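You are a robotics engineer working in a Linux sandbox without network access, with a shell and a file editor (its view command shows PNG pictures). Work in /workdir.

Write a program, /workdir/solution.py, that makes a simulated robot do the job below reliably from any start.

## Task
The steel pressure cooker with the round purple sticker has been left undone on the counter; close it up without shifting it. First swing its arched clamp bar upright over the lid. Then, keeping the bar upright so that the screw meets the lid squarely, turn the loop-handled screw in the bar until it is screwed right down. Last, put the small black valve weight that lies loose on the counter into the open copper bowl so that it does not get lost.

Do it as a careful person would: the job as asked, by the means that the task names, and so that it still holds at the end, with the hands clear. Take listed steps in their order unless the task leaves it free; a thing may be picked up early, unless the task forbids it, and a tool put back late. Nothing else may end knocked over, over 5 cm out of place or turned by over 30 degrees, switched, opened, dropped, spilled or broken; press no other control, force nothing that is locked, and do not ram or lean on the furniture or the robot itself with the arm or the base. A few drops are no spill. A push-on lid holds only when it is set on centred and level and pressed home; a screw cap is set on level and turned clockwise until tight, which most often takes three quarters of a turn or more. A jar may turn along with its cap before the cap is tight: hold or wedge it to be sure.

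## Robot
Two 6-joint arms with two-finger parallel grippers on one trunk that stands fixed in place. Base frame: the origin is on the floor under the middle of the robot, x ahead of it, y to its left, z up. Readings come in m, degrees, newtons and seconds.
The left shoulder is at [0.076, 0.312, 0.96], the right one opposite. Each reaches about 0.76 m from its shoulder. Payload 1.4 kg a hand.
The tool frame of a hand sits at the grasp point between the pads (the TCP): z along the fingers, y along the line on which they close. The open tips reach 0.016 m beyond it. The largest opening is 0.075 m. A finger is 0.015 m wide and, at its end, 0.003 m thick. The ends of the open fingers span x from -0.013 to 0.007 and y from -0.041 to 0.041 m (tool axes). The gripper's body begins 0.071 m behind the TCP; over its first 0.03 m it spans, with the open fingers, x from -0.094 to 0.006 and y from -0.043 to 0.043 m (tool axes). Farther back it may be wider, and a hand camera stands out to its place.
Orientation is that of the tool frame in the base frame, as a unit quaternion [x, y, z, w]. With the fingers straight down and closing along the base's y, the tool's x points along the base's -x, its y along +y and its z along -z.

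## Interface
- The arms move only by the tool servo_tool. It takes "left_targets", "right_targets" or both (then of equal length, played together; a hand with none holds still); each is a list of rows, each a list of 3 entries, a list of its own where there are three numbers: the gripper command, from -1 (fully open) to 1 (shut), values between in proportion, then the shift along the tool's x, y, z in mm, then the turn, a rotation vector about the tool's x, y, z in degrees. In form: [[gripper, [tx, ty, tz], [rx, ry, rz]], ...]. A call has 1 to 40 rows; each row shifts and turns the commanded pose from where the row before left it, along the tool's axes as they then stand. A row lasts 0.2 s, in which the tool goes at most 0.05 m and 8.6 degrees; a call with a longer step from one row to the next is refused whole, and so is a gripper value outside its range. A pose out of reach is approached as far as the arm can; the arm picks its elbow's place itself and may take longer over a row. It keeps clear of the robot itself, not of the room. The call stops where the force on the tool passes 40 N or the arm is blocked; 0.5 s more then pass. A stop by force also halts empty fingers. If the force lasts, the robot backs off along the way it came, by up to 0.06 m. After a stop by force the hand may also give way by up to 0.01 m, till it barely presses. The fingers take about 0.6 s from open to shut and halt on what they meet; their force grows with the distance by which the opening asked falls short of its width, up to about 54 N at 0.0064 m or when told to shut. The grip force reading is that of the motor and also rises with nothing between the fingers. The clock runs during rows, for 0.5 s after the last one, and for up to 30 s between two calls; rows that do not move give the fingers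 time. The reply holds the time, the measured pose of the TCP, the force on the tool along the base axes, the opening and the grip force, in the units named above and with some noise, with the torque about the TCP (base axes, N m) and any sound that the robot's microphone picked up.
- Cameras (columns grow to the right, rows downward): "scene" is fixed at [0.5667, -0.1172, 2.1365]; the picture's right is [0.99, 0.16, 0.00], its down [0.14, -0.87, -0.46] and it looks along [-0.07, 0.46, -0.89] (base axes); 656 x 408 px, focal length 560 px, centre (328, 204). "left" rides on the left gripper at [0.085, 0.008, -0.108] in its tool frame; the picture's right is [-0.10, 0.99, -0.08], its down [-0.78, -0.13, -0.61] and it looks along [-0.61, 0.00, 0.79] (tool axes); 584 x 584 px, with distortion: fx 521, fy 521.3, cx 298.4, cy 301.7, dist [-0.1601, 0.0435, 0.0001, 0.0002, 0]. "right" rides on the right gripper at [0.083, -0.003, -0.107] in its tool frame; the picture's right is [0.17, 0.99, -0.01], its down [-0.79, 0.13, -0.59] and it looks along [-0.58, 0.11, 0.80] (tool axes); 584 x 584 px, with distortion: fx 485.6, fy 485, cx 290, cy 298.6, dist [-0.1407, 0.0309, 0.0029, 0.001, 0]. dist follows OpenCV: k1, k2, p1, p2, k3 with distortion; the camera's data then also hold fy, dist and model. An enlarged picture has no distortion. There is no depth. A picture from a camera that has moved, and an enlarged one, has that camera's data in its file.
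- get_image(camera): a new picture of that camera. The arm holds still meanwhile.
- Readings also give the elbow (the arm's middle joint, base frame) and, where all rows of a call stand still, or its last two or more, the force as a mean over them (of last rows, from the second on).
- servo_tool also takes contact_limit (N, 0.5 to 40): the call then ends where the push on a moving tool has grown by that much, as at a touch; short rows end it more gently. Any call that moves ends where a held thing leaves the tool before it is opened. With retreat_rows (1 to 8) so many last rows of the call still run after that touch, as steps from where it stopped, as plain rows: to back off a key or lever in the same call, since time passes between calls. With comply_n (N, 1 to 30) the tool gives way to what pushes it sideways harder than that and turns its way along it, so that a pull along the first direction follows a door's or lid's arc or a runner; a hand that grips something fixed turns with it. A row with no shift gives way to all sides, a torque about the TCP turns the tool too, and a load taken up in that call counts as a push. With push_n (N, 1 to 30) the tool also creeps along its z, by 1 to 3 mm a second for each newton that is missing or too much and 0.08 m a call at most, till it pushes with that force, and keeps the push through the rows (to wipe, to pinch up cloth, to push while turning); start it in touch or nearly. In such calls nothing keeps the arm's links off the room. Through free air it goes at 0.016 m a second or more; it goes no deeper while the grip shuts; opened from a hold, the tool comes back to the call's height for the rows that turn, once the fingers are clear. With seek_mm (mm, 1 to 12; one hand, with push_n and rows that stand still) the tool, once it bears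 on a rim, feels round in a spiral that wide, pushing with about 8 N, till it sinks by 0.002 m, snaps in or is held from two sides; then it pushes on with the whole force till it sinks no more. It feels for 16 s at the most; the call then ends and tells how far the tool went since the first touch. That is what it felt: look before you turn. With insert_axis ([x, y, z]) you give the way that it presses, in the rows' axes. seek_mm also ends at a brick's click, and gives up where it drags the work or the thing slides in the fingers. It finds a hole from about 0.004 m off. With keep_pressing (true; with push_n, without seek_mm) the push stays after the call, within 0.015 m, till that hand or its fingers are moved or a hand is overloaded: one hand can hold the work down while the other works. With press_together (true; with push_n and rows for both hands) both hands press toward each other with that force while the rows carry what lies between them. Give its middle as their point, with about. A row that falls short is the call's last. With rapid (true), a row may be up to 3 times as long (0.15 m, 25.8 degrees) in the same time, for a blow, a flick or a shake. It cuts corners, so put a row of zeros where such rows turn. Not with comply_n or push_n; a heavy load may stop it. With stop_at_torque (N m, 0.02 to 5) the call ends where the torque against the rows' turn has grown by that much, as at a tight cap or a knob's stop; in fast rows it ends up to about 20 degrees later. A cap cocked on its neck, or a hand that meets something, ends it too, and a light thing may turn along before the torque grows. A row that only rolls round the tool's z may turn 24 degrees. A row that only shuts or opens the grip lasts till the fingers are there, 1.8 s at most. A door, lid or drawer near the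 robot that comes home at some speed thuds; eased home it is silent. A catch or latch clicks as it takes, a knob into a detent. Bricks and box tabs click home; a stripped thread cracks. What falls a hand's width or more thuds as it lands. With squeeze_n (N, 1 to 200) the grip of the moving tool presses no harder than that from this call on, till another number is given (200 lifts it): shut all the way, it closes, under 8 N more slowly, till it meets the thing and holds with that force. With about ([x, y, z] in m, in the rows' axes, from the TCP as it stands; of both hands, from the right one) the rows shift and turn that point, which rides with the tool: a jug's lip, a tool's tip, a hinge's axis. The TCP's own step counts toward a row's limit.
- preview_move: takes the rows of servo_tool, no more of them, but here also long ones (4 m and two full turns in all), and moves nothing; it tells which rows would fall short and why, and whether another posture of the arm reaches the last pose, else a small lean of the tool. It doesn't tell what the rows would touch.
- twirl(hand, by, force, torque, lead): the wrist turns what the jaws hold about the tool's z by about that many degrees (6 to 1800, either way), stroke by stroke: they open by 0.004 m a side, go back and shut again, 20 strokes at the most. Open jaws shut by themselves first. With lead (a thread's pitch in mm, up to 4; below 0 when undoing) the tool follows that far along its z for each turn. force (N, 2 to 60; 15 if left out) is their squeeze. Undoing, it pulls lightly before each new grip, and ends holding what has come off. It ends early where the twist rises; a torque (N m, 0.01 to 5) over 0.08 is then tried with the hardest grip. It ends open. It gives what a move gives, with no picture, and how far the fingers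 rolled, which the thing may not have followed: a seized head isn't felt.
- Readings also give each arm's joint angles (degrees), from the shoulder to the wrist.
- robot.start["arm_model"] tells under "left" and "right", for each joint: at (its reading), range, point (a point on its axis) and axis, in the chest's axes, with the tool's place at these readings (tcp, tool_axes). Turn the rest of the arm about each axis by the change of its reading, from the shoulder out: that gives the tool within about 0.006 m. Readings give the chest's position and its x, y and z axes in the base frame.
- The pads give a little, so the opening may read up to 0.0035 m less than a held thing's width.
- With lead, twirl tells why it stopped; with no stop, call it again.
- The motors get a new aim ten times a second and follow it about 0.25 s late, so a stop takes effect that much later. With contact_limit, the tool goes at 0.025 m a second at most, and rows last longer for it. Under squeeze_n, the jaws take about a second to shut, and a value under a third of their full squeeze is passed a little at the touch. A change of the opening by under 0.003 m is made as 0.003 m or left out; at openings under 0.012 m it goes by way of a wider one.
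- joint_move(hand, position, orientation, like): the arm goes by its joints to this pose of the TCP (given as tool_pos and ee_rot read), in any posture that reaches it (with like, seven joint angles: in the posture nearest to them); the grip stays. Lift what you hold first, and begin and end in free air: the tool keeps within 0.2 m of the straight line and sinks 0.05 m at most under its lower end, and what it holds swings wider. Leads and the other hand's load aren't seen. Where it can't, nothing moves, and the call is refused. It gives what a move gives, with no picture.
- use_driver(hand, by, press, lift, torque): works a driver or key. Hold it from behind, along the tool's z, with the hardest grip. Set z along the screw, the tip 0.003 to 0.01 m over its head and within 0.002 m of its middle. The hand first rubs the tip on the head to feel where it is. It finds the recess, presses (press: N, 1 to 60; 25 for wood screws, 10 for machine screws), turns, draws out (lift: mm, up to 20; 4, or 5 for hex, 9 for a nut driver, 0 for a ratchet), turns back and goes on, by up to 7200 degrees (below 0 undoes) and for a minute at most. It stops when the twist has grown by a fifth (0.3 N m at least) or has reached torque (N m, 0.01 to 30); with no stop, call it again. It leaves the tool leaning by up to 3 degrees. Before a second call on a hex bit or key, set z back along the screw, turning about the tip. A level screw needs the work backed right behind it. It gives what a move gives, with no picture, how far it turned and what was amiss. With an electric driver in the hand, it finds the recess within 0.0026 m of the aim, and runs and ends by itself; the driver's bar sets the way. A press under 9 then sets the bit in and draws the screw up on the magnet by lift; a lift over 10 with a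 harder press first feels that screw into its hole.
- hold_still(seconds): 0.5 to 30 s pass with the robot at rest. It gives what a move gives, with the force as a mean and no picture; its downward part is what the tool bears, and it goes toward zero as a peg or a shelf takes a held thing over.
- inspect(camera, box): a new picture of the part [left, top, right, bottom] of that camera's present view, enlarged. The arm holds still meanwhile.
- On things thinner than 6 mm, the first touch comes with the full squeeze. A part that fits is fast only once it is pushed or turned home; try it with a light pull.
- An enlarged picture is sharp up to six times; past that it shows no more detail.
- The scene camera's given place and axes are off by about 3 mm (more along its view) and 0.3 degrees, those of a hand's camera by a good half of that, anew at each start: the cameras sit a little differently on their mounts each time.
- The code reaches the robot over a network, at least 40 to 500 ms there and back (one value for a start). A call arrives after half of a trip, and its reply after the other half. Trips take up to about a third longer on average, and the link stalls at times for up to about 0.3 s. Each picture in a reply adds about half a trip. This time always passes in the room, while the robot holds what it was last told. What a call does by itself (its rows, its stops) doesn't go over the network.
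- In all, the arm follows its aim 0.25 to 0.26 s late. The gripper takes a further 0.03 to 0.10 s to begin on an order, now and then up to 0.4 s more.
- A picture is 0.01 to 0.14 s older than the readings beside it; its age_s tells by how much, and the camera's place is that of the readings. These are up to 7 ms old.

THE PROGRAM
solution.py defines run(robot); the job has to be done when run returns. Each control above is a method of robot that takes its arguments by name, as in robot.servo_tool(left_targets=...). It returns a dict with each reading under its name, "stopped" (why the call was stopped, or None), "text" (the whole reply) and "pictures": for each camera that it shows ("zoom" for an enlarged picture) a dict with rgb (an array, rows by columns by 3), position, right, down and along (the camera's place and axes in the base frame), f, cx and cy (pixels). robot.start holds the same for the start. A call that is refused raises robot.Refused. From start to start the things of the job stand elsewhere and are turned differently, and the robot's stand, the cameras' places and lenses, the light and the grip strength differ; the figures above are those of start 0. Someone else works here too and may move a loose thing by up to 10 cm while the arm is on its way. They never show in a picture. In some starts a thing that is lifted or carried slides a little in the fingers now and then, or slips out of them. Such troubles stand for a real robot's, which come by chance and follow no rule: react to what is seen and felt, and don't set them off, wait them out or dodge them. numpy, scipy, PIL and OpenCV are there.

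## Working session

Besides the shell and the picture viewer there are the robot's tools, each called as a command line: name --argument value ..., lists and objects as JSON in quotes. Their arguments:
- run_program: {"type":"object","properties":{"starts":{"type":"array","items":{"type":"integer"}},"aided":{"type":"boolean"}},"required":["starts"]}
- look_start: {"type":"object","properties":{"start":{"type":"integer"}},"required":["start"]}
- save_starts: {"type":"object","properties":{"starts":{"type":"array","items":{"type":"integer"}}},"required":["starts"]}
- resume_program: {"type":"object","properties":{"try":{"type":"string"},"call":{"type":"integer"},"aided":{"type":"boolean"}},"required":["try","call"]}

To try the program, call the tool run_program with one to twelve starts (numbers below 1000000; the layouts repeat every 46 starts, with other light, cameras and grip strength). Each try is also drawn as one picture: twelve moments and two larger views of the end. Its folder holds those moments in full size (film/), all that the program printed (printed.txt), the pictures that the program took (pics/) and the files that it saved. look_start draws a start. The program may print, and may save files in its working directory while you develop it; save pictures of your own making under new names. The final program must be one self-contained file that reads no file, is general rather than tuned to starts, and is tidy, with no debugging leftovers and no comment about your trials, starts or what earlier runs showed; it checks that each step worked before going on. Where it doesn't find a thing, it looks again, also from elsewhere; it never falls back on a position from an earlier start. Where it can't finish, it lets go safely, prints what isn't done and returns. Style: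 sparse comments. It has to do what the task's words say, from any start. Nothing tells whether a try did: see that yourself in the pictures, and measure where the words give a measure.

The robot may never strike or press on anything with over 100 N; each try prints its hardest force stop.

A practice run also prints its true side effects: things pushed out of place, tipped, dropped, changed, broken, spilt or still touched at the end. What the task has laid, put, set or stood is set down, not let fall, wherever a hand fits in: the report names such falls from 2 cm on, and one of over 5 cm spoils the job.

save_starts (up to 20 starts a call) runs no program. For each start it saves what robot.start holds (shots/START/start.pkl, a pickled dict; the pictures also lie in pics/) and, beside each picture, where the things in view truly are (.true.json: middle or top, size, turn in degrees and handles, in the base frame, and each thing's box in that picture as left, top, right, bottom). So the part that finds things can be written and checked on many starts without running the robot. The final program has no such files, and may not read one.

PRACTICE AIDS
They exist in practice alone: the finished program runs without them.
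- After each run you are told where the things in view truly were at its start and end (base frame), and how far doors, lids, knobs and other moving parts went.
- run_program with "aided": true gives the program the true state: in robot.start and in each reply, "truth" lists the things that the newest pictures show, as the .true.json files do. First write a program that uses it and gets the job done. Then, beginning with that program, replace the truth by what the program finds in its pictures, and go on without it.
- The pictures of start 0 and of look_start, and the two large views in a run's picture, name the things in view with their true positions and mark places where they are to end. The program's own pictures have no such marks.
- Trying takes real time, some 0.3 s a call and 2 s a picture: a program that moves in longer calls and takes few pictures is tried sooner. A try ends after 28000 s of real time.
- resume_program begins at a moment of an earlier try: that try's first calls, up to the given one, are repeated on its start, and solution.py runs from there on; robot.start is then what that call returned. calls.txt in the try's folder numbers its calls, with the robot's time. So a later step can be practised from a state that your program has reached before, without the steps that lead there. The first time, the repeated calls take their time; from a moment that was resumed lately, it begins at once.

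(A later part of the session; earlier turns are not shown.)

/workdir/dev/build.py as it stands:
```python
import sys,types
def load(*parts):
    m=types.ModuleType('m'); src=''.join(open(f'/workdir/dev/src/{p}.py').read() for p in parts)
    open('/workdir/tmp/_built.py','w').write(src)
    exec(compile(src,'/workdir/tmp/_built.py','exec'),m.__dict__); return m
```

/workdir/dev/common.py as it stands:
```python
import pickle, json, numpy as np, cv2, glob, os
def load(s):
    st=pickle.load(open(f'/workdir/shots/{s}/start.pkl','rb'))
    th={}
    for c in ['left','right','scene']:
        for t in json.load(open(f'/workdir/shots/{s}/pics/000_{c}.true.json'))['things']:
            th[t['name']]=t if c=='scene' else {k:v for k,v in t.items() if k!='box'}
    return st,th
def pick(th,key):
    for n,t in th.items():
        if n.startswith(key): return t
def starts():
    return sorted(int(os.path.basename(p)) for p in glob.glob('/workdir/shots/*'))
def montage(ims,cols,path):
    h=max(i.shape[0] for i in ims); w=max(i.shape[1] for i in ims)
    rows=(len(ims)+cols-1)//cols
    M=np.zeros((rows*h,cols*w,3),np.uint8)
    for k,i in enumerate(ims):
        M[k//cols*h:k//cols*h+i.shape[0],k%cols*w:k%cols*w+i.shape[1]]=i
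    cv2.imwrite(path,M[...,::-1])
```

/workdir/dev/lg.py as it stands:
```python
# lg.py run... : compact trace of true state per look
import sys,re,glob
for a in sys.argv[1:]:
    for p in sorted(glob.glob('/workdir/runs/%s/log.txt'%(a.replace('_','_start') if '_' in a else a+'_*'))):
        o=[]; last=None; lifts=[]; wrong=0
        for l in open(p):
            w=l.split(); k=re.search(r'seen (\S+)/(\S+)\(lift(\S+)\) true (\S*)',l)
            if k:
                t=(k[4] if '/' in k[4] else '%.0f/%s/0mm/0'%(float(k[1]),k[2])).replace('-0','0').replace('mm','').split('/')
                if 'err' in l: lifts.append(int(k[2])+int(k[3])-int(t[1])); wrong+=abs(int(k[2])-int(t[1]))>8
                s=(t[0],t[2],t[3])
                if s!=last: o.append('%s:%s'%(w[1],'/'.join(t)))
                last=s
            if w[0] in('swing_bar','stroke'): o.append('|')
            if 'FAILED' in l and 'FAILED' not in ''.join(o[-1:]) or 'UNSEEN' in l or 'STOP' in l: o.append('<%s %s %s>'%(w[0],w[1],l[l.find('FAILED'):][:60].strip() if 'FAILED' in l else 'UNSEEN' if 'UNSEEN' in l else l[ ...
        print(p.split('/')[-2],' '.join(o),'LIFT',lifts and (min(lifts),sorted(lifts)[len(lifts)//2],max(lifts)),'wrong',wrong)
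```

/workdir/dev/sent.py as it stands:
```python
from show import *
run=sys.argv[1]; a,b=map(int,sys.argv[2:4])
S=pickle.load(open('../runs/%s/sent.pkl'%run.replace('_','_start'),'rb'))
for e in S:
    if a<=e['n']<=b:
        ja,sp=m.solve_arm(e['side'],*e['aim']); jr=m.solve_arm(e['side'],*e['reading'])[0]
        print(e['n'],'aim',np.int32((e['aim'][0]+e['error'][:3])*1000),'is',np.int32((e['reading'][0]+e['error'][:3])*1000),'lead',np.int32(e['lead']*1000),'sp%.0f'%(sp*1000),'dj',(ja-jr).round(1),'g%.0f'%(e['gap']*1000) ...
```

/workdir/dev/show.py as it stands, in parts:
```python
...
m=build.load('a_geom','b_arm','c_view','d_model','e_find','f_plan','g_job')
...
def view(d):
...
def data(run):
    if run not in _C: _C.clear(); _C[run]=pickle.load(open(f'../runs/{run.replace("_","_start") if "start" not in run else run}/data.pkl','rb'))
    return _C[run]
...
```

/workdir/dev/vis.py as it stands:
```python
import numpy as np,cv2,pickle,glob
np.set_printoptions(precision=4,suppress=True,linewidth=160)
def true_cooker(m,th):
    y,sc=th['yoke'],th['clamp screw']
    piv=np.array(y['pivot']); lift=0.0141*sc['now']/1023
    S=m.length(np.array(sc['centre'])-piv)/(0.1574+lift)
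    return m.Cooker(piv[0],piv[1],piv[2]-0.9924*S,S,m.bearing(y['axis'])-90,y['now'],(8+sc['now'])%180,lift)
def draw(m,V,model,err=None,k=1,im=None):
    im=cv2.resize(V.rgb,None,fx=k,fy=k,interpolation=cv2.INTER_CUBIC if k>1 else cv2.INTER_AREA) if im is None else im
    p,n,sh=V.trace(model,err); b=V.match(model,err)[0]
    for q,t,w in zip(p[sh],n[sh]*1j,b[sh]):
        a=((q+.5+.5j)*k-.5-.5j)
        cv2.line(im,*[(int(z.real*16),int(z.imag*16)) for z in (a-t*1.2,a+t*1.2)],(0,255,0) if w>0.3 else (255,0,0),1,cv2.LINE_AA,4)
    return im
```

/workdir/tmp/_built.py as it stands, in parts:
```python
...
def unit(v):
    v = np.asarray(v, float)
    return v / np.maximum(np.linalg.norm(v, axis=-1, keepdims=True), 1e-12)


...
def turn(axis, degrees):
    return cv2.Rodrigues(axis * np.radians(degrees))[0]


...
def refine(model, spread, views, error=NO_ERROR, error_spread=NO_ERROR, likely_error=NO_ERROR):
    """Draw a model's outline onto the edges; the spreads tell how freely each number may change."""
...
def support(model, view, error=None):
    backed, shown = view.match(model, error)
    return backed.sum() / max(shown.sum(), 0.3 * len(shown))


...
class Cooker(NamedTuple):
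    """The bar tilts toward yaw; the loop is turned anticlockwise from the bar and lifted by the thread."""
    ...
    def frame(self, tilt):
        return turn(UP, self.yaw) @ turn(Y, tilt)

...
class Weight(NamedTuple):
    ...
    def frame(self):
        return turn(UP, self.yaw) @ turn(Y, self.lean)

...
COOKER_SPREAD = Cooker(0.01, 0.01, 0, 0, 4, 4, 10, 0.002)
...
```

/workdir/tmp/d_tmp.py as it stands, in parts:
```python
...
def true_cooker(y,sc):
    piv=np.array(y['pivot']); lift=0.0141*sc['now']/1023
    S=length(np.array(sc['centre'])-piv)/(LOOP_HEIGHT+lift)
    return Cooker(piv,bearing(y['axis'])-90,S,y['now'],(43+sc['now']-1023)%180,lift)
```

```bash
cd /workdir/runs; for s in 42 19 23 5; do echo "== $s"; ls 017_start$s | tr '\n' ' '; awk '/^close_cooker/{f=1} f' 017_start$s/log.txt | cut -c1-190 | head -70; done
```

```text
== 42
calls.txt data.pkl film film.png log.txt pics printed.txt sent.pkl solution.py close_cooker 190  
travel 191  left [-16, -45, 109, 50, 88, -1] gap 6.1 
 spot_bowl 201  sup 0.63 [0.542, 0.687, 0.966, 1.074, 0.0, -0.001] 
 weight_in_bowl 202  False
 spot_weight 204  sup 0.79 [0.745, 0.47, 0.966, 1.074, -0.096, 0.0] true [0.751, 0.469, 0.968] 0 
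   travel 206  left [-23, 51, 44, 25, 48, -82] gap 44.1 
   align 207  err [-11, 0, 15] [9, -21, -13] sup 0.80 Weight 
   align 212  err [-11, 2, 15] [10, -21, -12] sup 0.78 Weight 
   align 216  err [-11, 1, 15] [10, -20, -12] sup 0.74 Weight 
  pick 221  left [-20, 62, 43, 12, 50, -80] gap 0.0 FAILED the weight is not between the fingers
 carry 221  FAILED the weight is not between the fingers
stow_weight 221  FAILED the weight is not between the fingers
 travel 222  left [-19, -45, 110, 50, 90, 0] gap 0.0 
 spot_bowl 225  sup 0.63 [0.542, 0.687, 0.966, 1.074, 0.0, -0.001] 
 weight_in_bowl 226  False
 spot_weight 228  sup 0.69 [0.765, 0.467, 0.966, 1.074, 156.25, 80.0] true [0.771, 0.466, 0.968] 80 
   travel 230  left [-23, 54, 42, 23, 46, -104] gap 44.1 
   align 231  err [-11, -2, 14] [8, -20, -11] sup 0.64 Weight 
   align 234  err [-11, -1, 14] [9, -20, -11] sup 0.61 Weight 
   align 236  err [-12, 0, 13] [9, -19, -10] sup 0.65 Weight 
  pick 241  left [-20, 68, 34, 14, 48, -102] gap 0.0 FAILED the weight is not between the fingers
 carry 241  FAILED the weight is not between the fingers
stow_weight 241  FAILED the weight is not between the fingers
 travel 242  left [-19, -45, 110, 51, 90, 0] gap 0.0 
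 spot_bowl 245  sup 0.63 [0.542, 0.687, 0.966, 1.074, 0.001, -0.001] 
 weight_in_bowl 246  False
 spot_weight 248  sup 0.68 [0.777, 0.461, 0.966, 1.074, 155.828, 80.0] true [0.783, 0.46, 0.968] 80 
   travel 250  left [-23, 56, 44, 16, 44, -106] gap 44.4 
   align 251  err [-12, -3, 14] [7, -19, -9] sup 0.64 Weight 
   align 256  err [-12, -1, 13] [8, -19, -8] sup 0.59 Weight 
   align 261  err [-13, -1, 13] [9, -19, -7] sup 0.74 Weight 
  pick 266  left [-20, 72, 29, 12, 46, -105] gap 0.6 FAILED the weight is not between the fingers
 carry 266  FAILED the weight is not between the fingers
stow_weight 266  FAILED the weight is not between the fingers
travel 267  left [-20, -45, 110, 51, 89, 0] gap 0.6 
== 19
calls.txt data.pkl film film.png log.txt pics printed.txt sent.pkl solution.py close_cooker 200  
travel 201  left [29, -44, 109, 50, 89, 0] gap 5.3 
 spot_bowl 211  sup 0.73 [0.781, 0.228, 0.931, 1.035, 0.007, -0.008] 
 weight_in_bowl 212  False
 spot_weight 214  sup 0.80 [0.756, 0.102, 0.931, 1.035, -0.049, 0.0] true [0.753, 0.107, 0.943] 0 
   travel 216  left [15, 46, 52, 18, 97, 53] gap 44.2 
   align 217  err [1, -6, -2] [2, 12, 10] sup 0.82 Weight 
   align 222  err [1, -6, -2] [2, 12, 10] sup 0.10 Weight UNSEEN 
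  pick 223  left [15, 48, 53, 16, 97, 53] gap 44.2 FAILED the weight is not where it was
 carry 223  FAILED the weight is not where it was
stow_weight 223  FAILED the weight is not where it was
 travel 224  left [16, -45, 109, 50, 91, 1] gap 44.2 
 spot_bowl 227  sup 0.72 [0.781, 0.228, 0.931, 1.035, 0.006, -0.008] 
 weight_in_bowl 228  False
 spot_weight 230  sup 0.79 [0.742, 0.042, 0.931, 1.035, -0.047, 0.0] true [0.739, 0.047, 0.943] 0 
   travel 232  left [10, 51, 53, 11, 68, 83] gap 44.2 
   align 233  err [3, -4, -3] [4, 13, 12] sup 0.77 Weight 
   align 236  err [3, -2, -4] [5, 13, 12] sup 0.82 Weight 
   align 241  err [1, 0, -7] [5, 14, 12] sup 0.80 Weight 
  pick 246  left [13, 70, 35, 7, 69, 84] gap 5.3 FAILED the weight is not between the fingers
 carry 246  FAILED the weight is not between the fingers
stow_weight 246  FAILED the weight is not between the fingers
 travel 247  left [13, -45, 109, 51, 91, 0] gap 5.3 
 spot_bowl 250  sup 0.73 [0.781, 0.228, 0.931, 1.035, 0.007, -0.008] 
 weight_in_bowl 251  False
 spot_weight 253  sup 0.38 [0.705, 0.541, 0.931, 1.035, -0.007, 0.0] true [0.304, 0.253, 1.149] 90 
   travel 255  left [-20, 45, 46, 32, 83, -37] gap 44.2 
   align 256  err [4, -22, -6] [-13, 8, 1] sup 0.33 Weight 
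   align 259  err [4, -22, -6] [-13, 8, 1] sup 0.18 Weight UNSEEN 
  pick 260  left [-22, 49, 43, 32, 83, -39] gap 44.2 FAILED the weight is not where it was
 carry 260  FAILED the weight is not where it was
stow_weight 260  FAILED the weight is not where it was
travel 261  left [-23, -45, 109, 50, 89, 0] gap 44.2 
== 23
calls.txt data.pkl film film.png log.txt pics printed.txt sent.pkl solution.py close_cooker 194  
travel 195  right [34, -45, 109, 49, 91, 0] gap 5.3 
 spot_bowl 205  sup 0.66 [0.798, 0.265, 0.929, 1.033, -0.006, 0.005] 
 weight_in_bowl 206  False
 spot_weight 208  sup 0.83 [0.756, 0.053, 0.929, 1.033, -0.057, 0.0] true [0.751, 0.052, 0.935] 0 
   travel 210  left [17, 47, 60, 5, 72, -68] gap 44.1 
   align 211  err [2, 3, -1] [0, 4, 2] sup 0.78 Weight 
   align 214  err [2, 2, 0] [-1, 4, 2] sup 0.80 Weight 
   align 216  err [1, 1, 0] [-1, 6, 2] sup 0.75 Weight 
  pick 221  left [19, 64, 47, -3, 73, -69] gap 5.3 FAILED the weight is not between the fingers
 carry 221  FAILED the weight is not between the fingers
stow_weight 221  FAILED the weight is not between the fingers
 travel 222  left [19, -45, 110, 51, 90, 0] gap 5.3 
 spot_bowl 225  sup 0.67 [0.798, 0.265, 0.929, 1.033, -0.006, 0.006] 
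 weight_in_bowl 226  False
 spot_weight 231  sup 0.29 true [0.274, 0.223, 1.143] 86 
 spot_weight 237  sup 0.32 true [0.275, 0.245, 1.139] 137 
  spot_weight 239  sup 0.26 true [0.275, 0.245, 1.139] 137 
 spot_by_hand 239  sup 0.26 
 spot_weight 246  sup 0.32 true [0.206, 0.132, 1.137] 137 
  spot_weight 251  sup 0.25 true [0.206, 0.132, 1.137] 137 
 spot_by_hand 251  sup 0.25 
 spot_weight 258  sup 0.29 true [0.267, 0.38, 1.138] 137 
  spot_weight 263  sup 0.18 true [0.267, 0.38, 1.138] 137 
 spot_by_hand 263  sup 0.18 
 spot_weight 270  sup 0.29 true [0.262, 0.362, 1.129] 42 
  spot_weight 275  sup 0.28 true [0.262, 0.362, 1.129] 42 
 spot_by_hand 275  sup 0.28 
 spot_weight 282  sup 0.33 true [0.262, 0.235, 1.13] 42 
  spot_weight 286  sup 0.26 true [0.262, 0.235, 1.13] 42 
 spot_by_hand 286  sup 0.26 
 spot_weight 293  sup 0.28 true [0.191, 0.468, 1.129] 42 
  spot_weight 296  sup 0.22 true [0.191, 0.468, 1.129] 42 
 spot_by_hand 296  sup 0.22 
 spot_weight 303  sup 0.35 true [0.285, 0.296, 1.142] 89 
  spot_weight 304  sup 0.35 true [0.285, 0.296, 1.142] 89 
 spot_by_hand 304  sup 0.35 
 spot_weight 311  sup 0.28 true [0.285, 0.296, 1.142] 90 
  spot_weight 314  sup 0.27 true [0.285, 0.296, 1.142] 90 
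 spot_by_hand 314  sup 0.27 
 spot_weight 321  sup 0.32 true [0.285, 0.296, 1.142] 90 
  spot_weight 326  sup 0.28 true [0.285, 0.296, 1.142] 90 
 spot_by_hand 326  sup 0.28 
 spot_weight 333  sup 0.34 true [0.285, 0.296, 1.142] 90 
  spot_weight 336  sup 0.25 true [0.285, 0.296, 1.142] 90 
 spot_by_hand 336  sup 0.25 
 spot_weight 343  sup 0.28 true [0.285, 0.296, 1.142] 91 
  spot_weight 346  sup 0.24 true [0.285, 0.296, 1.142] 91 
 spot_by_hand 346  sup 0.24 
 spot_weight 353  sup 0.28 true [0.285, 0.296, 1.142] 91 
  spot_weight 355  sup 0.36 true [0.285, 0.296, 1.142] 91 
 spot_by_hand 355  sup 0.36 
stow_weight 356  FAILED the weight is not in sight
 spot_bowl 358  sup 0.67 [0.798, 0.265, 0.929, 1.033, -0.006, 0.004] 
 weight_in_bowl 359  False
 spot_weight 364  sup 0.28 true [0.285, 0.296, 1.142] 91 
 spot_weight 370  sup 0.34 true [0.276, 0.246, 1.14] 138 
  spot_weight 372  sup 0.28 true [0.276, 0.246, 1.14] 138 
 spot_by_hand 372  sup 0.28 
 spot_weight 379  sup 0.28 true [0.208, 0.133, 1.139] 138 
  spot_weight 384  sup 0.25 true [0.208, 0.133, 1.139] 138 
 spot_by_hand 384  sup 0.25 
 spot_weight 391  sup 0.30 true [0.267, 0.379, 1.139] 138 
  spot_weight 396  sup 0.19 true [0.267, 0.379, 1.139] 138 
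 spot_by_hand 396  sup 0.19 
 spot_weight 403  sup 0.34 true [0.262, 0.362, 1.129] 43 
  spot_weight 407  sup 0.28 true [0.262, 0.362, 1.129] 43 
 spot_by_hand 407  sup 0.28 
 spot_weight 414  sup 0.28 true [0.262, 0.235, 1.129] 43 
  spot_weight 418  sup 0.18 true [0.262, 0.235, 1.129] 43 
== 5
calls.txt data.pkl film film.png log.txt pics printed.txt sent.pkl solution.py close_cooker 205  
travel 206  left [29, -45, 109, 50, 90, 1] gap 5.7 
 spot_bowl 216  sup 0.60 [0.614, 0.116, 0.83, 0.922, -0.001, 0.0] 
 weight_in_bowl 217  False
 spot_weight 219  sup 0.81 [0.668, -0.034, 0.83, 0.922, -0.036, 0.0] true [0.675, -0.04, 0.831] 0 
   travel 221  left [21, 57, 56, 14, 76, 57] gap 43.7 
   align 222  err [-13, 5, 17] [6, -19, 15] sup 0.77 Weight 
   align 225  err [-13, 5, 17] [6, -19, 15] sup 0.08 Weight UNSEEN 
  pick 226  left [22, 58, 56, 13, 75, 57] gap 43.7 FAILED the weight is not where it was
 carry 226  FAILED the weight is not where it was
stow_weight 226  FAILED the weight is not where it was
 travel 227  left [22, -45, 110, 51, 90, 0] gap 43.7 
 spot_bowl 230  sup 0.63 [0.614, 0.117, 0.83, 0.922, -0.001, 0.003] 
 weight_in_bowl 231  False
 spot_weight 233  sup 0.81 [0.73, -0.073, 0.83, 0.922, -0.038, 0.0] true [0.736, -0.079, 0.831] 0 
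   travel 235  right [9, 59, 45, 23, 53, -68] gap 43.7 
   align 236  err [-9, 4, 13] [-5, -12, 1] sup 0.82 Weight 
   align 241  err [-8, 3, 14] [-6, -14, 0] sup 0.82 Weight 
   align 246  err [-8, 3, 15] [-5, -13, 0] sup 0.84 Weight 
STOP 247 stopped in row 3 (right hand): the arm was blocked (forearm on something outside); the commanded pos
  pick 247  right [12, 71, 34, 13, 56, -63] gap 43.7 FAILED stopped in row 3 (right hand): the arm was blocked (forearm on something outside); the commanded pose is now the measured one
 carry 247  FAILED stopped in row 3 (right hand): the arm was blocked (forearm on something outside); the commanded pose is now the measured one
stow_weight 247  FAILED stopped in row 3 (right hand): the arm was blocked (forearm on something outside); the commanded pose is now the measured one
 travel 248  right [12, -44, 108, 52, 89, 0] gap 43.7 
 spot_bowl 251  sup 0.62 [0.614, 0.116, 0.83, 0.922, -0.0, 0.003] 
 weight_in_bowl 252  False
 spot_weight 254  sup 0.80 [0.73, -0.073, 0.83, 0.922, -0.043, 0.0] true [0.736, -0.079, 0.831] 0 
   travel 256  right [9, 61, 43, 21, 51, -66] gap 43.7 
   align 257  err [-10, 4, 14] [-6, -11, 1] sup 0.82 Weight 
   align 262  err [-8, 3, 14] [-7, -13, 0] sup 0.80 Weight 
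   align 267  err [-8, 3, 14] [-7, -12, 0] sup 0.83 Weight 
  pick 272  right [13, 71, 34, 12, 56, -63] gap 0.0 FAILED the weight is not between the fingers
 carry 272  FAILED the weight is not between the fingers
stow_weight 272  FAILED the weight is not between the fingers
travel 273  right [15, -45, 110, 51, 90, 0] gap 0.0 
```

```bash
cd /workdir/dev; export OMP_NUM_THREADS=1; python3 show.py 017_23:211,214,216,238 017_19:233,241,250,251 017_42:207,216,236,261; python3 sent.py 017_23 210 222; python3 sent.py 017_42 206 222; grep -n "^21[6-9]\|^22[0-2]" ../runs/017_start23/calls.txt | cut -c1-400
```

```text
210 aim [ 713   86 1016] is [ 710   89 1018] lead [0 0 0] sp40 dj [ 0.1  1.  -1.1  0.  -0.4 -0.4] g44
212 aim [730  72 987] is [729  74 990] lead [0 0 0] sp31 dj [ 0.2  0.7 -0.4 -0.4  0.3  0.1] g44
213 aim [732  70 984] is [729  72 987] lead [ 1 -1 -2] sp30 dj [ 0.1  0.7 -0.4 -0.6  0.3  0.1] g44
215 aim [744  62 964] is [743  63 969] lead [ 1 -1 -2] sp22 dj [ 0.1  1.  -1.   0.2  0.3  0.2] g44
217 aim [753  55 947] is [753  57 957] lead [ 1 -1 -4] sp14 dj [ 0.2  1.  -0.5  0.4  0.6  0.1] g44
218 aim [751  55 943] is [754  56 958] lead [ 0 -1 -8] sp16 dj [ 0.2  0.6  0.9 -0.   0.5  0.2] g44
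219 aim [749  55 938] is [755  56 958] lead [ -1   0 -13] sp19 dj [0.3 0.2 1.7 0.8 0.6 0.1] g44
220 aim [746  56 938] is [754  55 958] lead [ -4   0 -14] sp22 dj [ 0.3 -0.   1.3  2.4  0.5  0.1] g44
221 aim [746  56 938] is [753  55 956] lead [ -6   0 -14] sp22 dj [0.1 0.2 0.4 3.  0.1 0.6] g5
222 aim [ 277  227 1163] is [ 276  227 1161] lead [0 0 0] sp171 dj [ 0.1 -0.3  0.5 -0.9  0.1  0.4] g5
206 aim [ 695  492 1052] is [ 693  489 1059] lead [0 0 0] sp18 dj [-0.2  0.8  0.  -0.8 -0.5 -0.2] g44
208 aim [ 715  482 1023] is [ 712  483 1030] lead [0 0 0] sp16 dj [ 0.2  1.3 -1.1 -0.   0.2  0. ] g44
209 aim [ 718  482 1018] is [ 714  482 1021] lead [ 2  0 -5] sp15 dj [ 0.2  1.2 -1.5  0.   0.1  0.1] g44
210 aim [ 719  482 1020] is [ 717  483 1026] lead [ 3  0 -3] sp14 dj [ 0.2  1.1 -1.3  0.7  0.2  0.2] g44
211 aim [ 717  482 1018] is [ 717  483 1024] lead [ 2  0 -5] sp16 dj [ 0.2  0.5 -0.   0.1  0.2  0.2] g44
213 aim [730 475 998] is [ 727  475 1006] lead [ 0 -1 -5] sp14 dj [ 0.1  1.6 -1.4  0.2  0.   0.2] g44
214 aim [731 476 996] is [ 729  476 1000] lead [ 2  0 -7] sp13 dj [ 0.1  1.3 -1.8  0.5  0.2  0.2] g44
215 aim [732 476 999] is [ 730  476 1005] lead [ 2  0 -4] sp12 dj [ 0.1  1.5 -2.2  1.3  0.2  0.1] g44
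217 aim [741 471 983] is [739 474 995] lead [ 2  0 -5] sp9 dj [ 0.3  1.6 -1.1  0.2  0.2  0.6] g44
218 aim [742 470 978] is [741 471 996] lead [  2  -1 -10] sp11 dj [ 0.2  0.9  1.3 -1.   0.2  0.4] g44
219 aim [740 470 975] is [744 474 995] lead [  0  -1 -14] sp13 dj [ 0.2  0.6  0.8  1.7 -0.1  0.3] g44
220 aim [736 468 975] is [744 472 996] lead [ -2  -3 -14] sp17 dj [ 0.1 -0.1  1.5  2.8  0.   0.3] g44
221 aim [736 468 975] is [738 470 978] lead [ -6  -4 -14] sp17 dj [ 0.1  0.1 -0.4  1.3  0.1  0.3] g0
222 aim [ 264  377 1177] is [ 264  377 1177] lead [0 0 0] sp171 dj [-0.  -0.   0.1 -0.2 -0.2 -0.2] g0
216:216 302.8 s get_image
217:217 304.5 s servo_tool
218:218 305.3 s servo_tool
219:219 306.1 s servo_tool
220:220 306.8 s servo_tool
221:221 309.7 s servo_tool
222:222 317.1 s servo_tool
```

View /workdir/tmp/a.png

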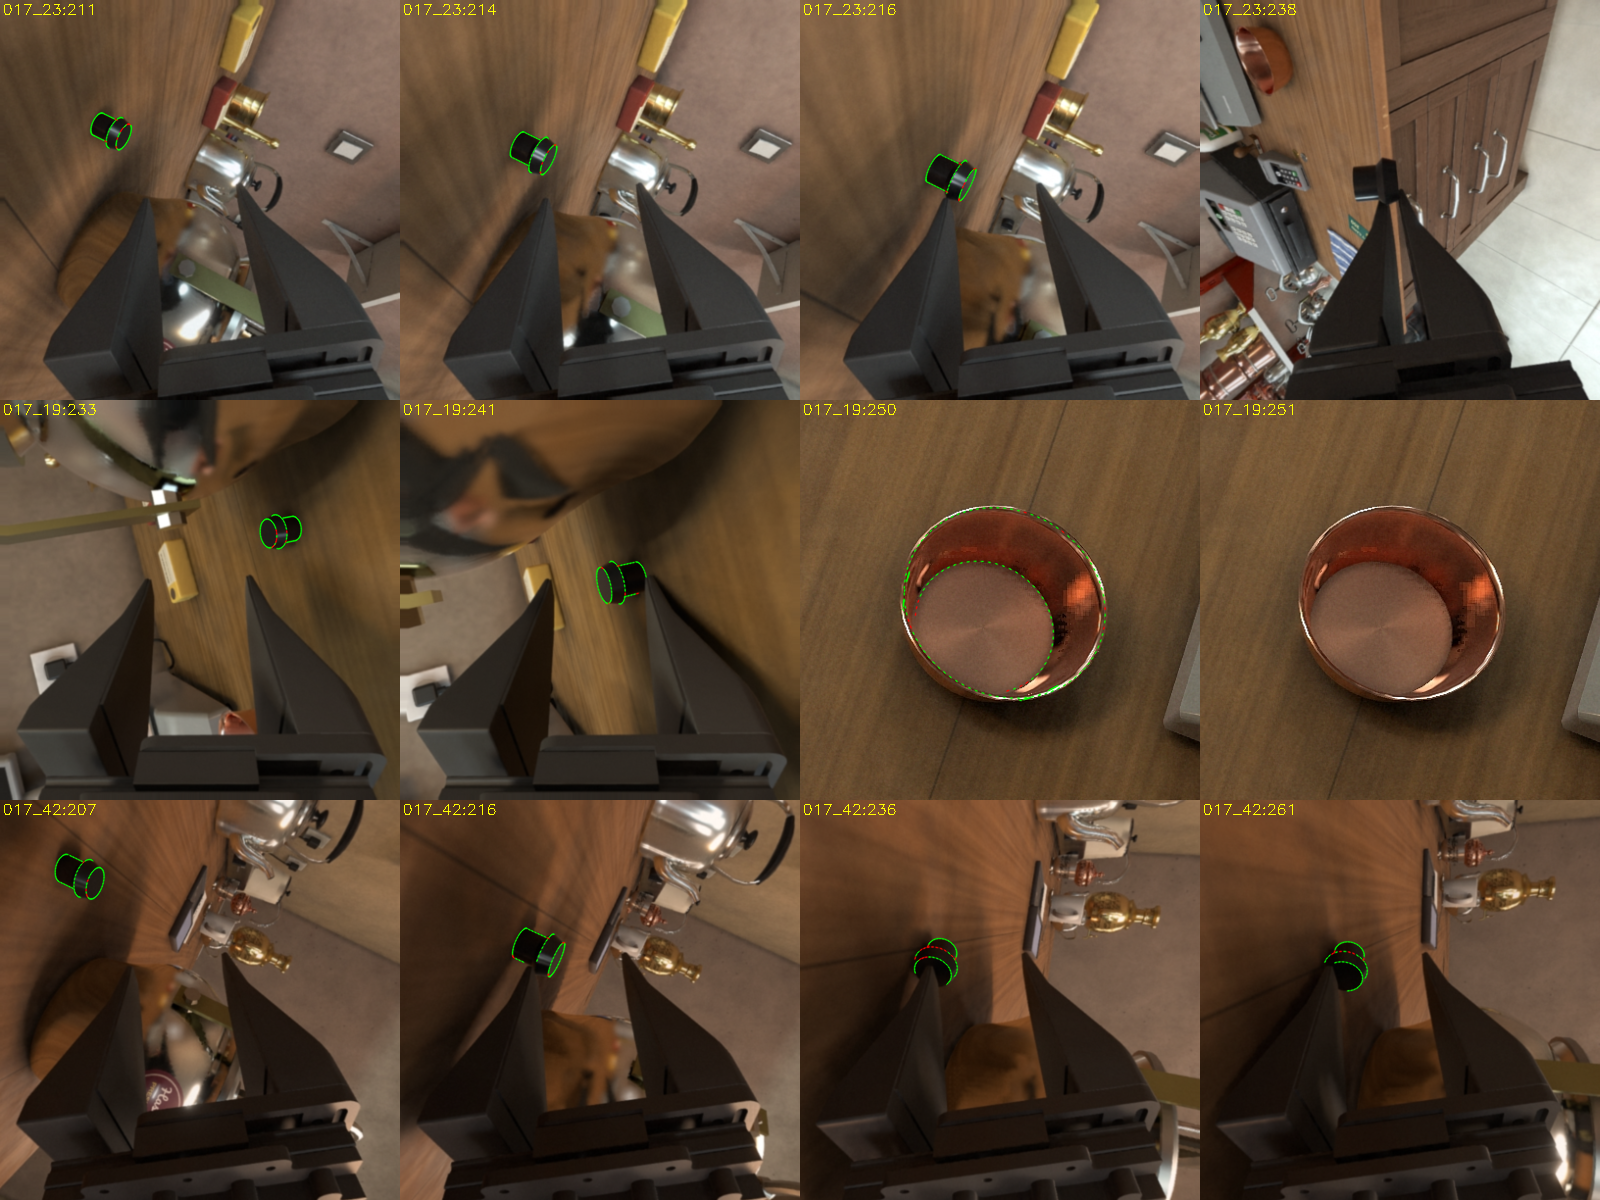

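```bash
cd /workdir/dev
cat > t20.py <<'E'
# lift evidence per look
from show import *
from multiprocessing import Pool
import os
def looks(run):
    D=data(run)
    for i,d in enumerate(D):
        if 'after' in d and d['name']!='zoom' and 'model' in d and d['model'][0]=='Cooker': yield D[i-1],d
def one(run):
    out=[]
    for z,d in looks(run):
        V=[view(z),view(d)]; c=m.Cooker(*d['model'][1]); t=true_cooker(m,d['truth']); now=d['truth']['clamp screw']['now']
        e=d['result']; sc=[]
        for k in (-2,-1,0,1,2):
            f,er=m.refine(c._replace(lift=(now+180*k)*m.THREAD_PITCH/360),m.COOKER_SPREAD._replace(lift=0),V,e,0.4*m.ERROR_SPREAD,e)
            sc.append([m.support(f,v,er) for v in V])
        sc=np.array(sc)
        nrm=(t.frame(t.tilt)@m.turn(m.UP,t.loop))[:,0]; face=abs(nrm@m.unit(V[1].eye-t.middle))
        out.append((run,d['n'],now,face,sc,'stroke' in d['tag'],t.tilt))
    return out
if __name__=='__main__':
    runs=[os.path.basename(p) for p in sorted(glob.glob('../runs/01[67]_*'))]
    with Pool(2) as P: R=P.map(one,runs)
    pickle.dump(R,open('../tmp/t20.pkl','wb'))
    for r in R:
        if not r: continue
        S=np.array([x[4] for x in r]); 
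        print(r[0][0],len(r),'scene',np.int32(100*(S[:,:,0].sum(0)-S[:,2,0].sum())),'hand',np.int32(100*(S[:,:,1].sum(0)-S[:,2,1].sum())),'votes',''.join(str(k) for k in S.sum(2).argmax(1)), 'hand',''.join(str(k) for k in S[:,:,1].argmax(1)))
E
export OMP_NUM_THREADS=1 OPENBLAS_NUM_THREADS=1; time python3 t20.py
```

```text
016_start16 22 scene [-36 -15   0 -11 -22] hand [-296 -247    0 -239 -367] votes 2222222322222222222222 hand 3221212322222122222222
016_start2 19 scene [-51 -24   0  -2 -28] hand [-353 -147    0 -193 -377] votes 2322222232221222222 hand 2322222242221222222
016_start28 20 scene [-16   0   0 -19 -43] hand [-257 -170    0 -237 -324] votes 22212120232322222222 hand 22202123232322222222
016_start44 20 scene [-29  -8   0 -20 -49] hand [-352 -157    0 -212 -435] votes 22122222222222322222 hand 42222222222222322222
017_start10 18 scene [-17 -12   0 -18 -46] hand [-174  -59    0 -119 -213] votes 232223232023222222 hand 232223232323232222
017_start13 4 scene [-26 -13   0 -11 -22] hand [-4  0  0  0 -3] votes 2222 hand 4011
017_start19 18 scene [-62 -29   0  -5  -7] hand [-156  -65    0  -80 -194] votes 222322222324232222 hand 422322202124232222
017_start20 20 scene [-17   6   0 -45 -90] hand [-317 -202    0 -233 -390] votes 22221212121212222222 hand 23222222222222222222
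017_start23 20 scene [-97 -34   0   9 -36] hand [-248 -115    0 -260 -317] votes 22223222323232222222 hand 22223222020212222222
017_start32 20 scene [-43 -18   0   0  -3] hand [-293  -75    0 -271 -366] votes 22222222222222222222 hand 22122222222222222222
017_start39 22 scene [-13  -6   0  -7 -16] hand [-267 -143    0 -285 -327] votes 2213021222122222222222 hand 0213321222122222222222
017_start42 19 scene [-26 -10   0 -18 -25] hand [-139 -115    0 -151 -208] votes 2222221222221212222 hand 1222221222122222222
017_start45 20 scene [ 0 -2  0 -5  0] hand [-200 -122    0 -133 -249] votes 22222223232322222222 hand 12222223232322222222
017_start5 20 scene [-32 -13   0  -4 -23] hand [-227 -163    0 -257 -286] votes 20222322222222222222 hand 00222322222222222222
017_start6 22 scene [ -8  -6   0 -29 -47] hand [-274 -232    0 -218 -286] votes 2223212222242122222222 hand 2223212222242122222222
017_start74 20 scene [-20 -12   0 -23 -45] hand [-285 -171    0 -197 -322] votes 21322222212222222222 hand 11222222212222222222
real	3m42.846s
user	4m55.408s
sys	0m3.110s
```

```bash
cd /workdir/runs; for r in 016_start16 016_start2 016_start28 016_start44 017_start{10,19,20,23,32,39,42,5,6,74}; do echo -n "$r: "; grep "watch" $r/log.txt | tail -9 | sed -E 's/.*seen [-0-9.]+\/([-0-9]+).* true [-0-9]+\/([-0-9]+)\/([0-9]+)mm\/([-0-9]+) .*/\1(\2|\3,\4)/' | tr '\n' ' '; echo; done; cd ../dev; python3 lg.py 016_44 017_13 017_45 017_32 017_39
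```

```text
016_start16: 78(78|1,-1) 9(10|1,-1) 5(6|1,-1) 1(1|1,-1) -6(0|1,-1) -0(0|1,-1) -5(0|4,-3) -4(0|7,-7) -5(0|7,-7) 
016_start2: 268(268|5,7) 190(191|5,7) 75(71|5,7) 17(18|5,7) -0(0|5,7) -0(0|5,7) -0(0|5,7) 0(0|4,7) 0(0|4,7) 
016_start28: 250(250|7,12) 165(166|7,12) 74(73|7,12) 16(16|7,12) -0(0|7,12) -0(0|7,12) -0(0|7,12) -1(0|2,5) -1(0|2,5) 
016_start44: 250(250|6,-9) 153(154|6,-9) 74(74|7,-11) 29(28|7,-11) 10(11|7,-11) 1(1|7,-11) -0(0|8,-11) -0(0|8,-12) -0(0|8,-12) 
017_start10: 454(454|1,-0) 369(369|1,-0) 272(272|1,-0) 189(189|1,-0) 97(98|1,-0) 18(19|1,-0) -0(0|1,-1) 1(0|4,-3) 0(0|4,-3) 
017_start19: 445(445|3,-1) 358(358|3,-1) 261(261|3,-1) 165(165|3,-1) 85(85|3,-1) 22(23|3,-1) -6(0|4,-2) -1(0|6,-5) -1(0|6,-5) 
017_start20: 172(172|1,0) 73(73|1,0) 15(15|1,0) 4(4|1,0) 1(0|1,0) 1(0|1,0) 1(0|1,0) 0(0|6,-6) 0(0|6,-6) 
017_start23: 196(196|2,-1) 93(94|2,-1) 24(24|2,-1) 11(11|2,-1) 1(1|2,-1) 0(0|2,-1) -1(0|2,-1) -0(0|4,-3) 0(0|4,-3) 
017_start32: 231(230|4,-1) 127(127|4,-1) 48(48|4,-1) 15(14|4,-1) 8(8|4,-1) 1(1|4,-1) 0(0|4,-1) 0(0|5,-3) 0(0|5,-3) 
017_start39: 34(35|4,-4) 18(18|4,-4) 7(7|4,-4) -8(6|4,-4) -5(0|4,-4) -5(0|4,-4) -5(0|4,-4) -3(0|6,-7) -3(0|6,-7) 
017_start42: 278(278|3,-2) 204(203|3,-2) 101(100|3,-2) 26(25|3,-2) 3(8|3,-2) 1(1|3,-2) 0(0|3,-2) 180(0|4,-3) -0(0|4,-3) 
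017_start5: 262(262|2,-2) 184(183|2,-2) 85(85|2,-2) 15(15|2,-2) 12(10|2,-2) 0(0|2,-2) 1(0|2,-2) 1(0|4,-4) 0(0|4,-4) 
017_start6: 84(84|0,0) 15(16|0,0) 9(10|0,0) -0(0|1,0) -0(0|1,0) -0(0|1,0) -0(0|1,-0) 0(0|3,-2) -0(0|3,-2) 
017_start74: 256(256|2,-2) 171(171|3,-3) 81(81|3,-3) 16(16|5,-6) 4(4|5,-6) -0(1|5,-6) -0(0|5,-6) -0(0|7,-8) -0(0|7,-8) 
016_start44 12:70/1023/0/0 25:53/1022/4/-4 27:21/1022/4/-4 29:9/1022/4/-4 31:5/1022/4/-4 33:3/1021/4/-4 35:2/1020/4/-4 | 63:0/940/4/-4 | 84:1/792/4/-6 | 96:0/690/4/-6 107:1/609/6/-8 | 119:0/513/6/-8 130:1/434/6/-9 | 143:0/333/6/-9 154:1/250/6/-9 | 166:0/154/6/-9 177:2/74/7/-11 182:0/28/7/-11 191:0/0/8/-11 194:0/0/8/-12 | LIFT (-69, -26, 13) wrong 0
017_start13 12:70/1023/0/0 24:66/1023/2/-3 26:39/1023/2/-1 28:22/1022/1/-1 30:8/1022/1/-1 32:2/1022/1/-1 34:0/1022/1/-1 | <watch 46 FAILED the hand's camera does not see the screw> LIFT (-114, -23, -23) wrong 2
017_start45 13:70/1023/0/0 25:62/1023/4/-3 27:40/1021/3/-1 29:21/1019/3/-1 31:9/1018/3/-1 33:1/1018/3/-1 | | 60:0/975/3/-1 | | | | | | 195:0/0/25/-24 | LIFT (-79, 23, 302) wrong 3
017_start32 12:70/1023/0/0 26:66/1024/2/-3 28:39/1023/4/0 30:21/1022/4/0 32:9/1022/4/0 34:2/1022/4/0 36:1/1022/4/0 | 62:0/943/4/0 | 85:0/773/4/-1 | | | | 192:0/0/5/-3 | LIFT (-83, -41, 5) wrong 0
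017_start39 12:70/1023/0/0 21:70/1023/1/-1 23:65/1023/4/-5 25:37/1022/4/-4 27:23/1022/4/-4 29:10/1021/4/-3 31:2/1018/4/-3 33:0/1017/4/-3 39:1/1017/4/-3 | 61:0/938/4/-3 | 74:0/832/4/-4 | | | | 195:0/0/6/-7 | LIFT (-356, -21, 120) wrong 2
```

```bash
cd /workdir/dev; cut -c1-170 ../runs/017_start13/log.txt | sed -n 14,32p; cat > t21.py <<'E'
from show import *
from common import load
A=[]
for s in range(60):
    st,th=load(s)
    for k in m.SIDES:
        p=st['pictures'][k]; R=m.Rotation.from_quat(st[k+'_ee_rot']).as_matrix(); a=np.array(p['along'])@R; r=np.array(p['right'])@R
        A.append([*((np.array(p['position'])-st[k+'_tool_pos'])@R*1000),np.degrees(np.arctan2(-a[0],a[2])),np.degrees(np.arcsin(a[1])),np.degrees(np.arcsin(r[0])),p['f'],np.degrees(np.arctan(p['cy']/p['f']))])
A=np.array(A); print(np.percentile(A,[0,5,50,95,100],axis=0).round(1)); print(A[26:28].round(1)); print(np.sort((A[:,3]-A[:,7]).round())[::6])
E
python3 t21.py; python3 show.py 017_13:44,46,56,58
```

```text
   watch 34 seen -0.0/1022(lift-23) true -0/1022/1mm/-1 sup 0.54 
  lift_bar 34  
  watch 40 seen 0.0/1022(lift-23) true 0/1022/1mm/-1 sup 0.62 
 swing_bar 40  
   travel 42  right [27, -45, 110, 49, 91, 0] gap 70.3 
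  travel 44  left [27, 22, 91, -44, 101, 55] gap 5.3 
  watch 46 seen 0.0/1022(lift-23) true 0/1022/1mm/-1 err [0, 0, 0] [0, 0, 0] sup 0.22 FAILED the hand's camera does not see the screw
 turn_screw 46  FAILED the hand's camera does not see the screw
close_cooker 46  FAILED the hand's camera does not see the screw
 travel 47  left [28, -45, 110, 49, 90, 0] gap 5.3 
 spot_cooker 50  sup 0.64 [0.696, -0.036, 0.0, 1.055, 153.151, -0.03, 129.62, 0.013] 
 spot_bowl 52  sup 0.69 [0.763, 0.351, 0.95, 1.055, 0.004, -0.009] 
  travel 54  left [26, 23, 92, -45, 98, 56] gap 5.3 
  watch 56 seen -0.0/842(lift+66) true 0/1022/1mm/-1 err [0, 0, 0] [0, 0, 0] sup 0.22 FAILED the hand's camera does not see the screw
 turn_screw 56  FAILED the hand's camera does not see the screw
close_cooker 56  FAILED the hand's camera does not see the screw
 travel 57  left [26, -45, 110, 50, 90, 0] gap 5.3 
 spot_cooker 60  sup 0.64 [0.696, -0.036, 0.0, 1.055, 153.195, -0.042, 129.593, 0.012] 
 spot_bowl 62  sup 0.69 [0.763, 0.352, 0.95, 1.055, 0.001, -0.016] 
[[  75.8  -15.4 -113.    32.6   -7.2  -11.8  442.    26.1]
 [  77.6  -13.9 -112.    33.8   -6.3   -9.2  453.8   28.3]
 [  83.    -0.3 -109.3   38.2    0.    -0.8  492.7   30.6]
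 [  86.8   12.7 -106.2   42.1    6.1    8.9  544.2   33.1]
 [  89.1   14.  -104.5   42.7    7.3   10.7  560.8   33.6]]
[[  79.9    7.7 -110.6   42.2   -1.3   -5.4  510.7   29.4]
 [  79.4   -7.4 -111.5   36.1   -0.    -0.8  541.    28.8]]
[ 1.  2.  3.  4.  4.  5.  5.  6.  7.  7.  7.  8.  8.  9.  9. 10. 10. 11. 12. 13.]
```

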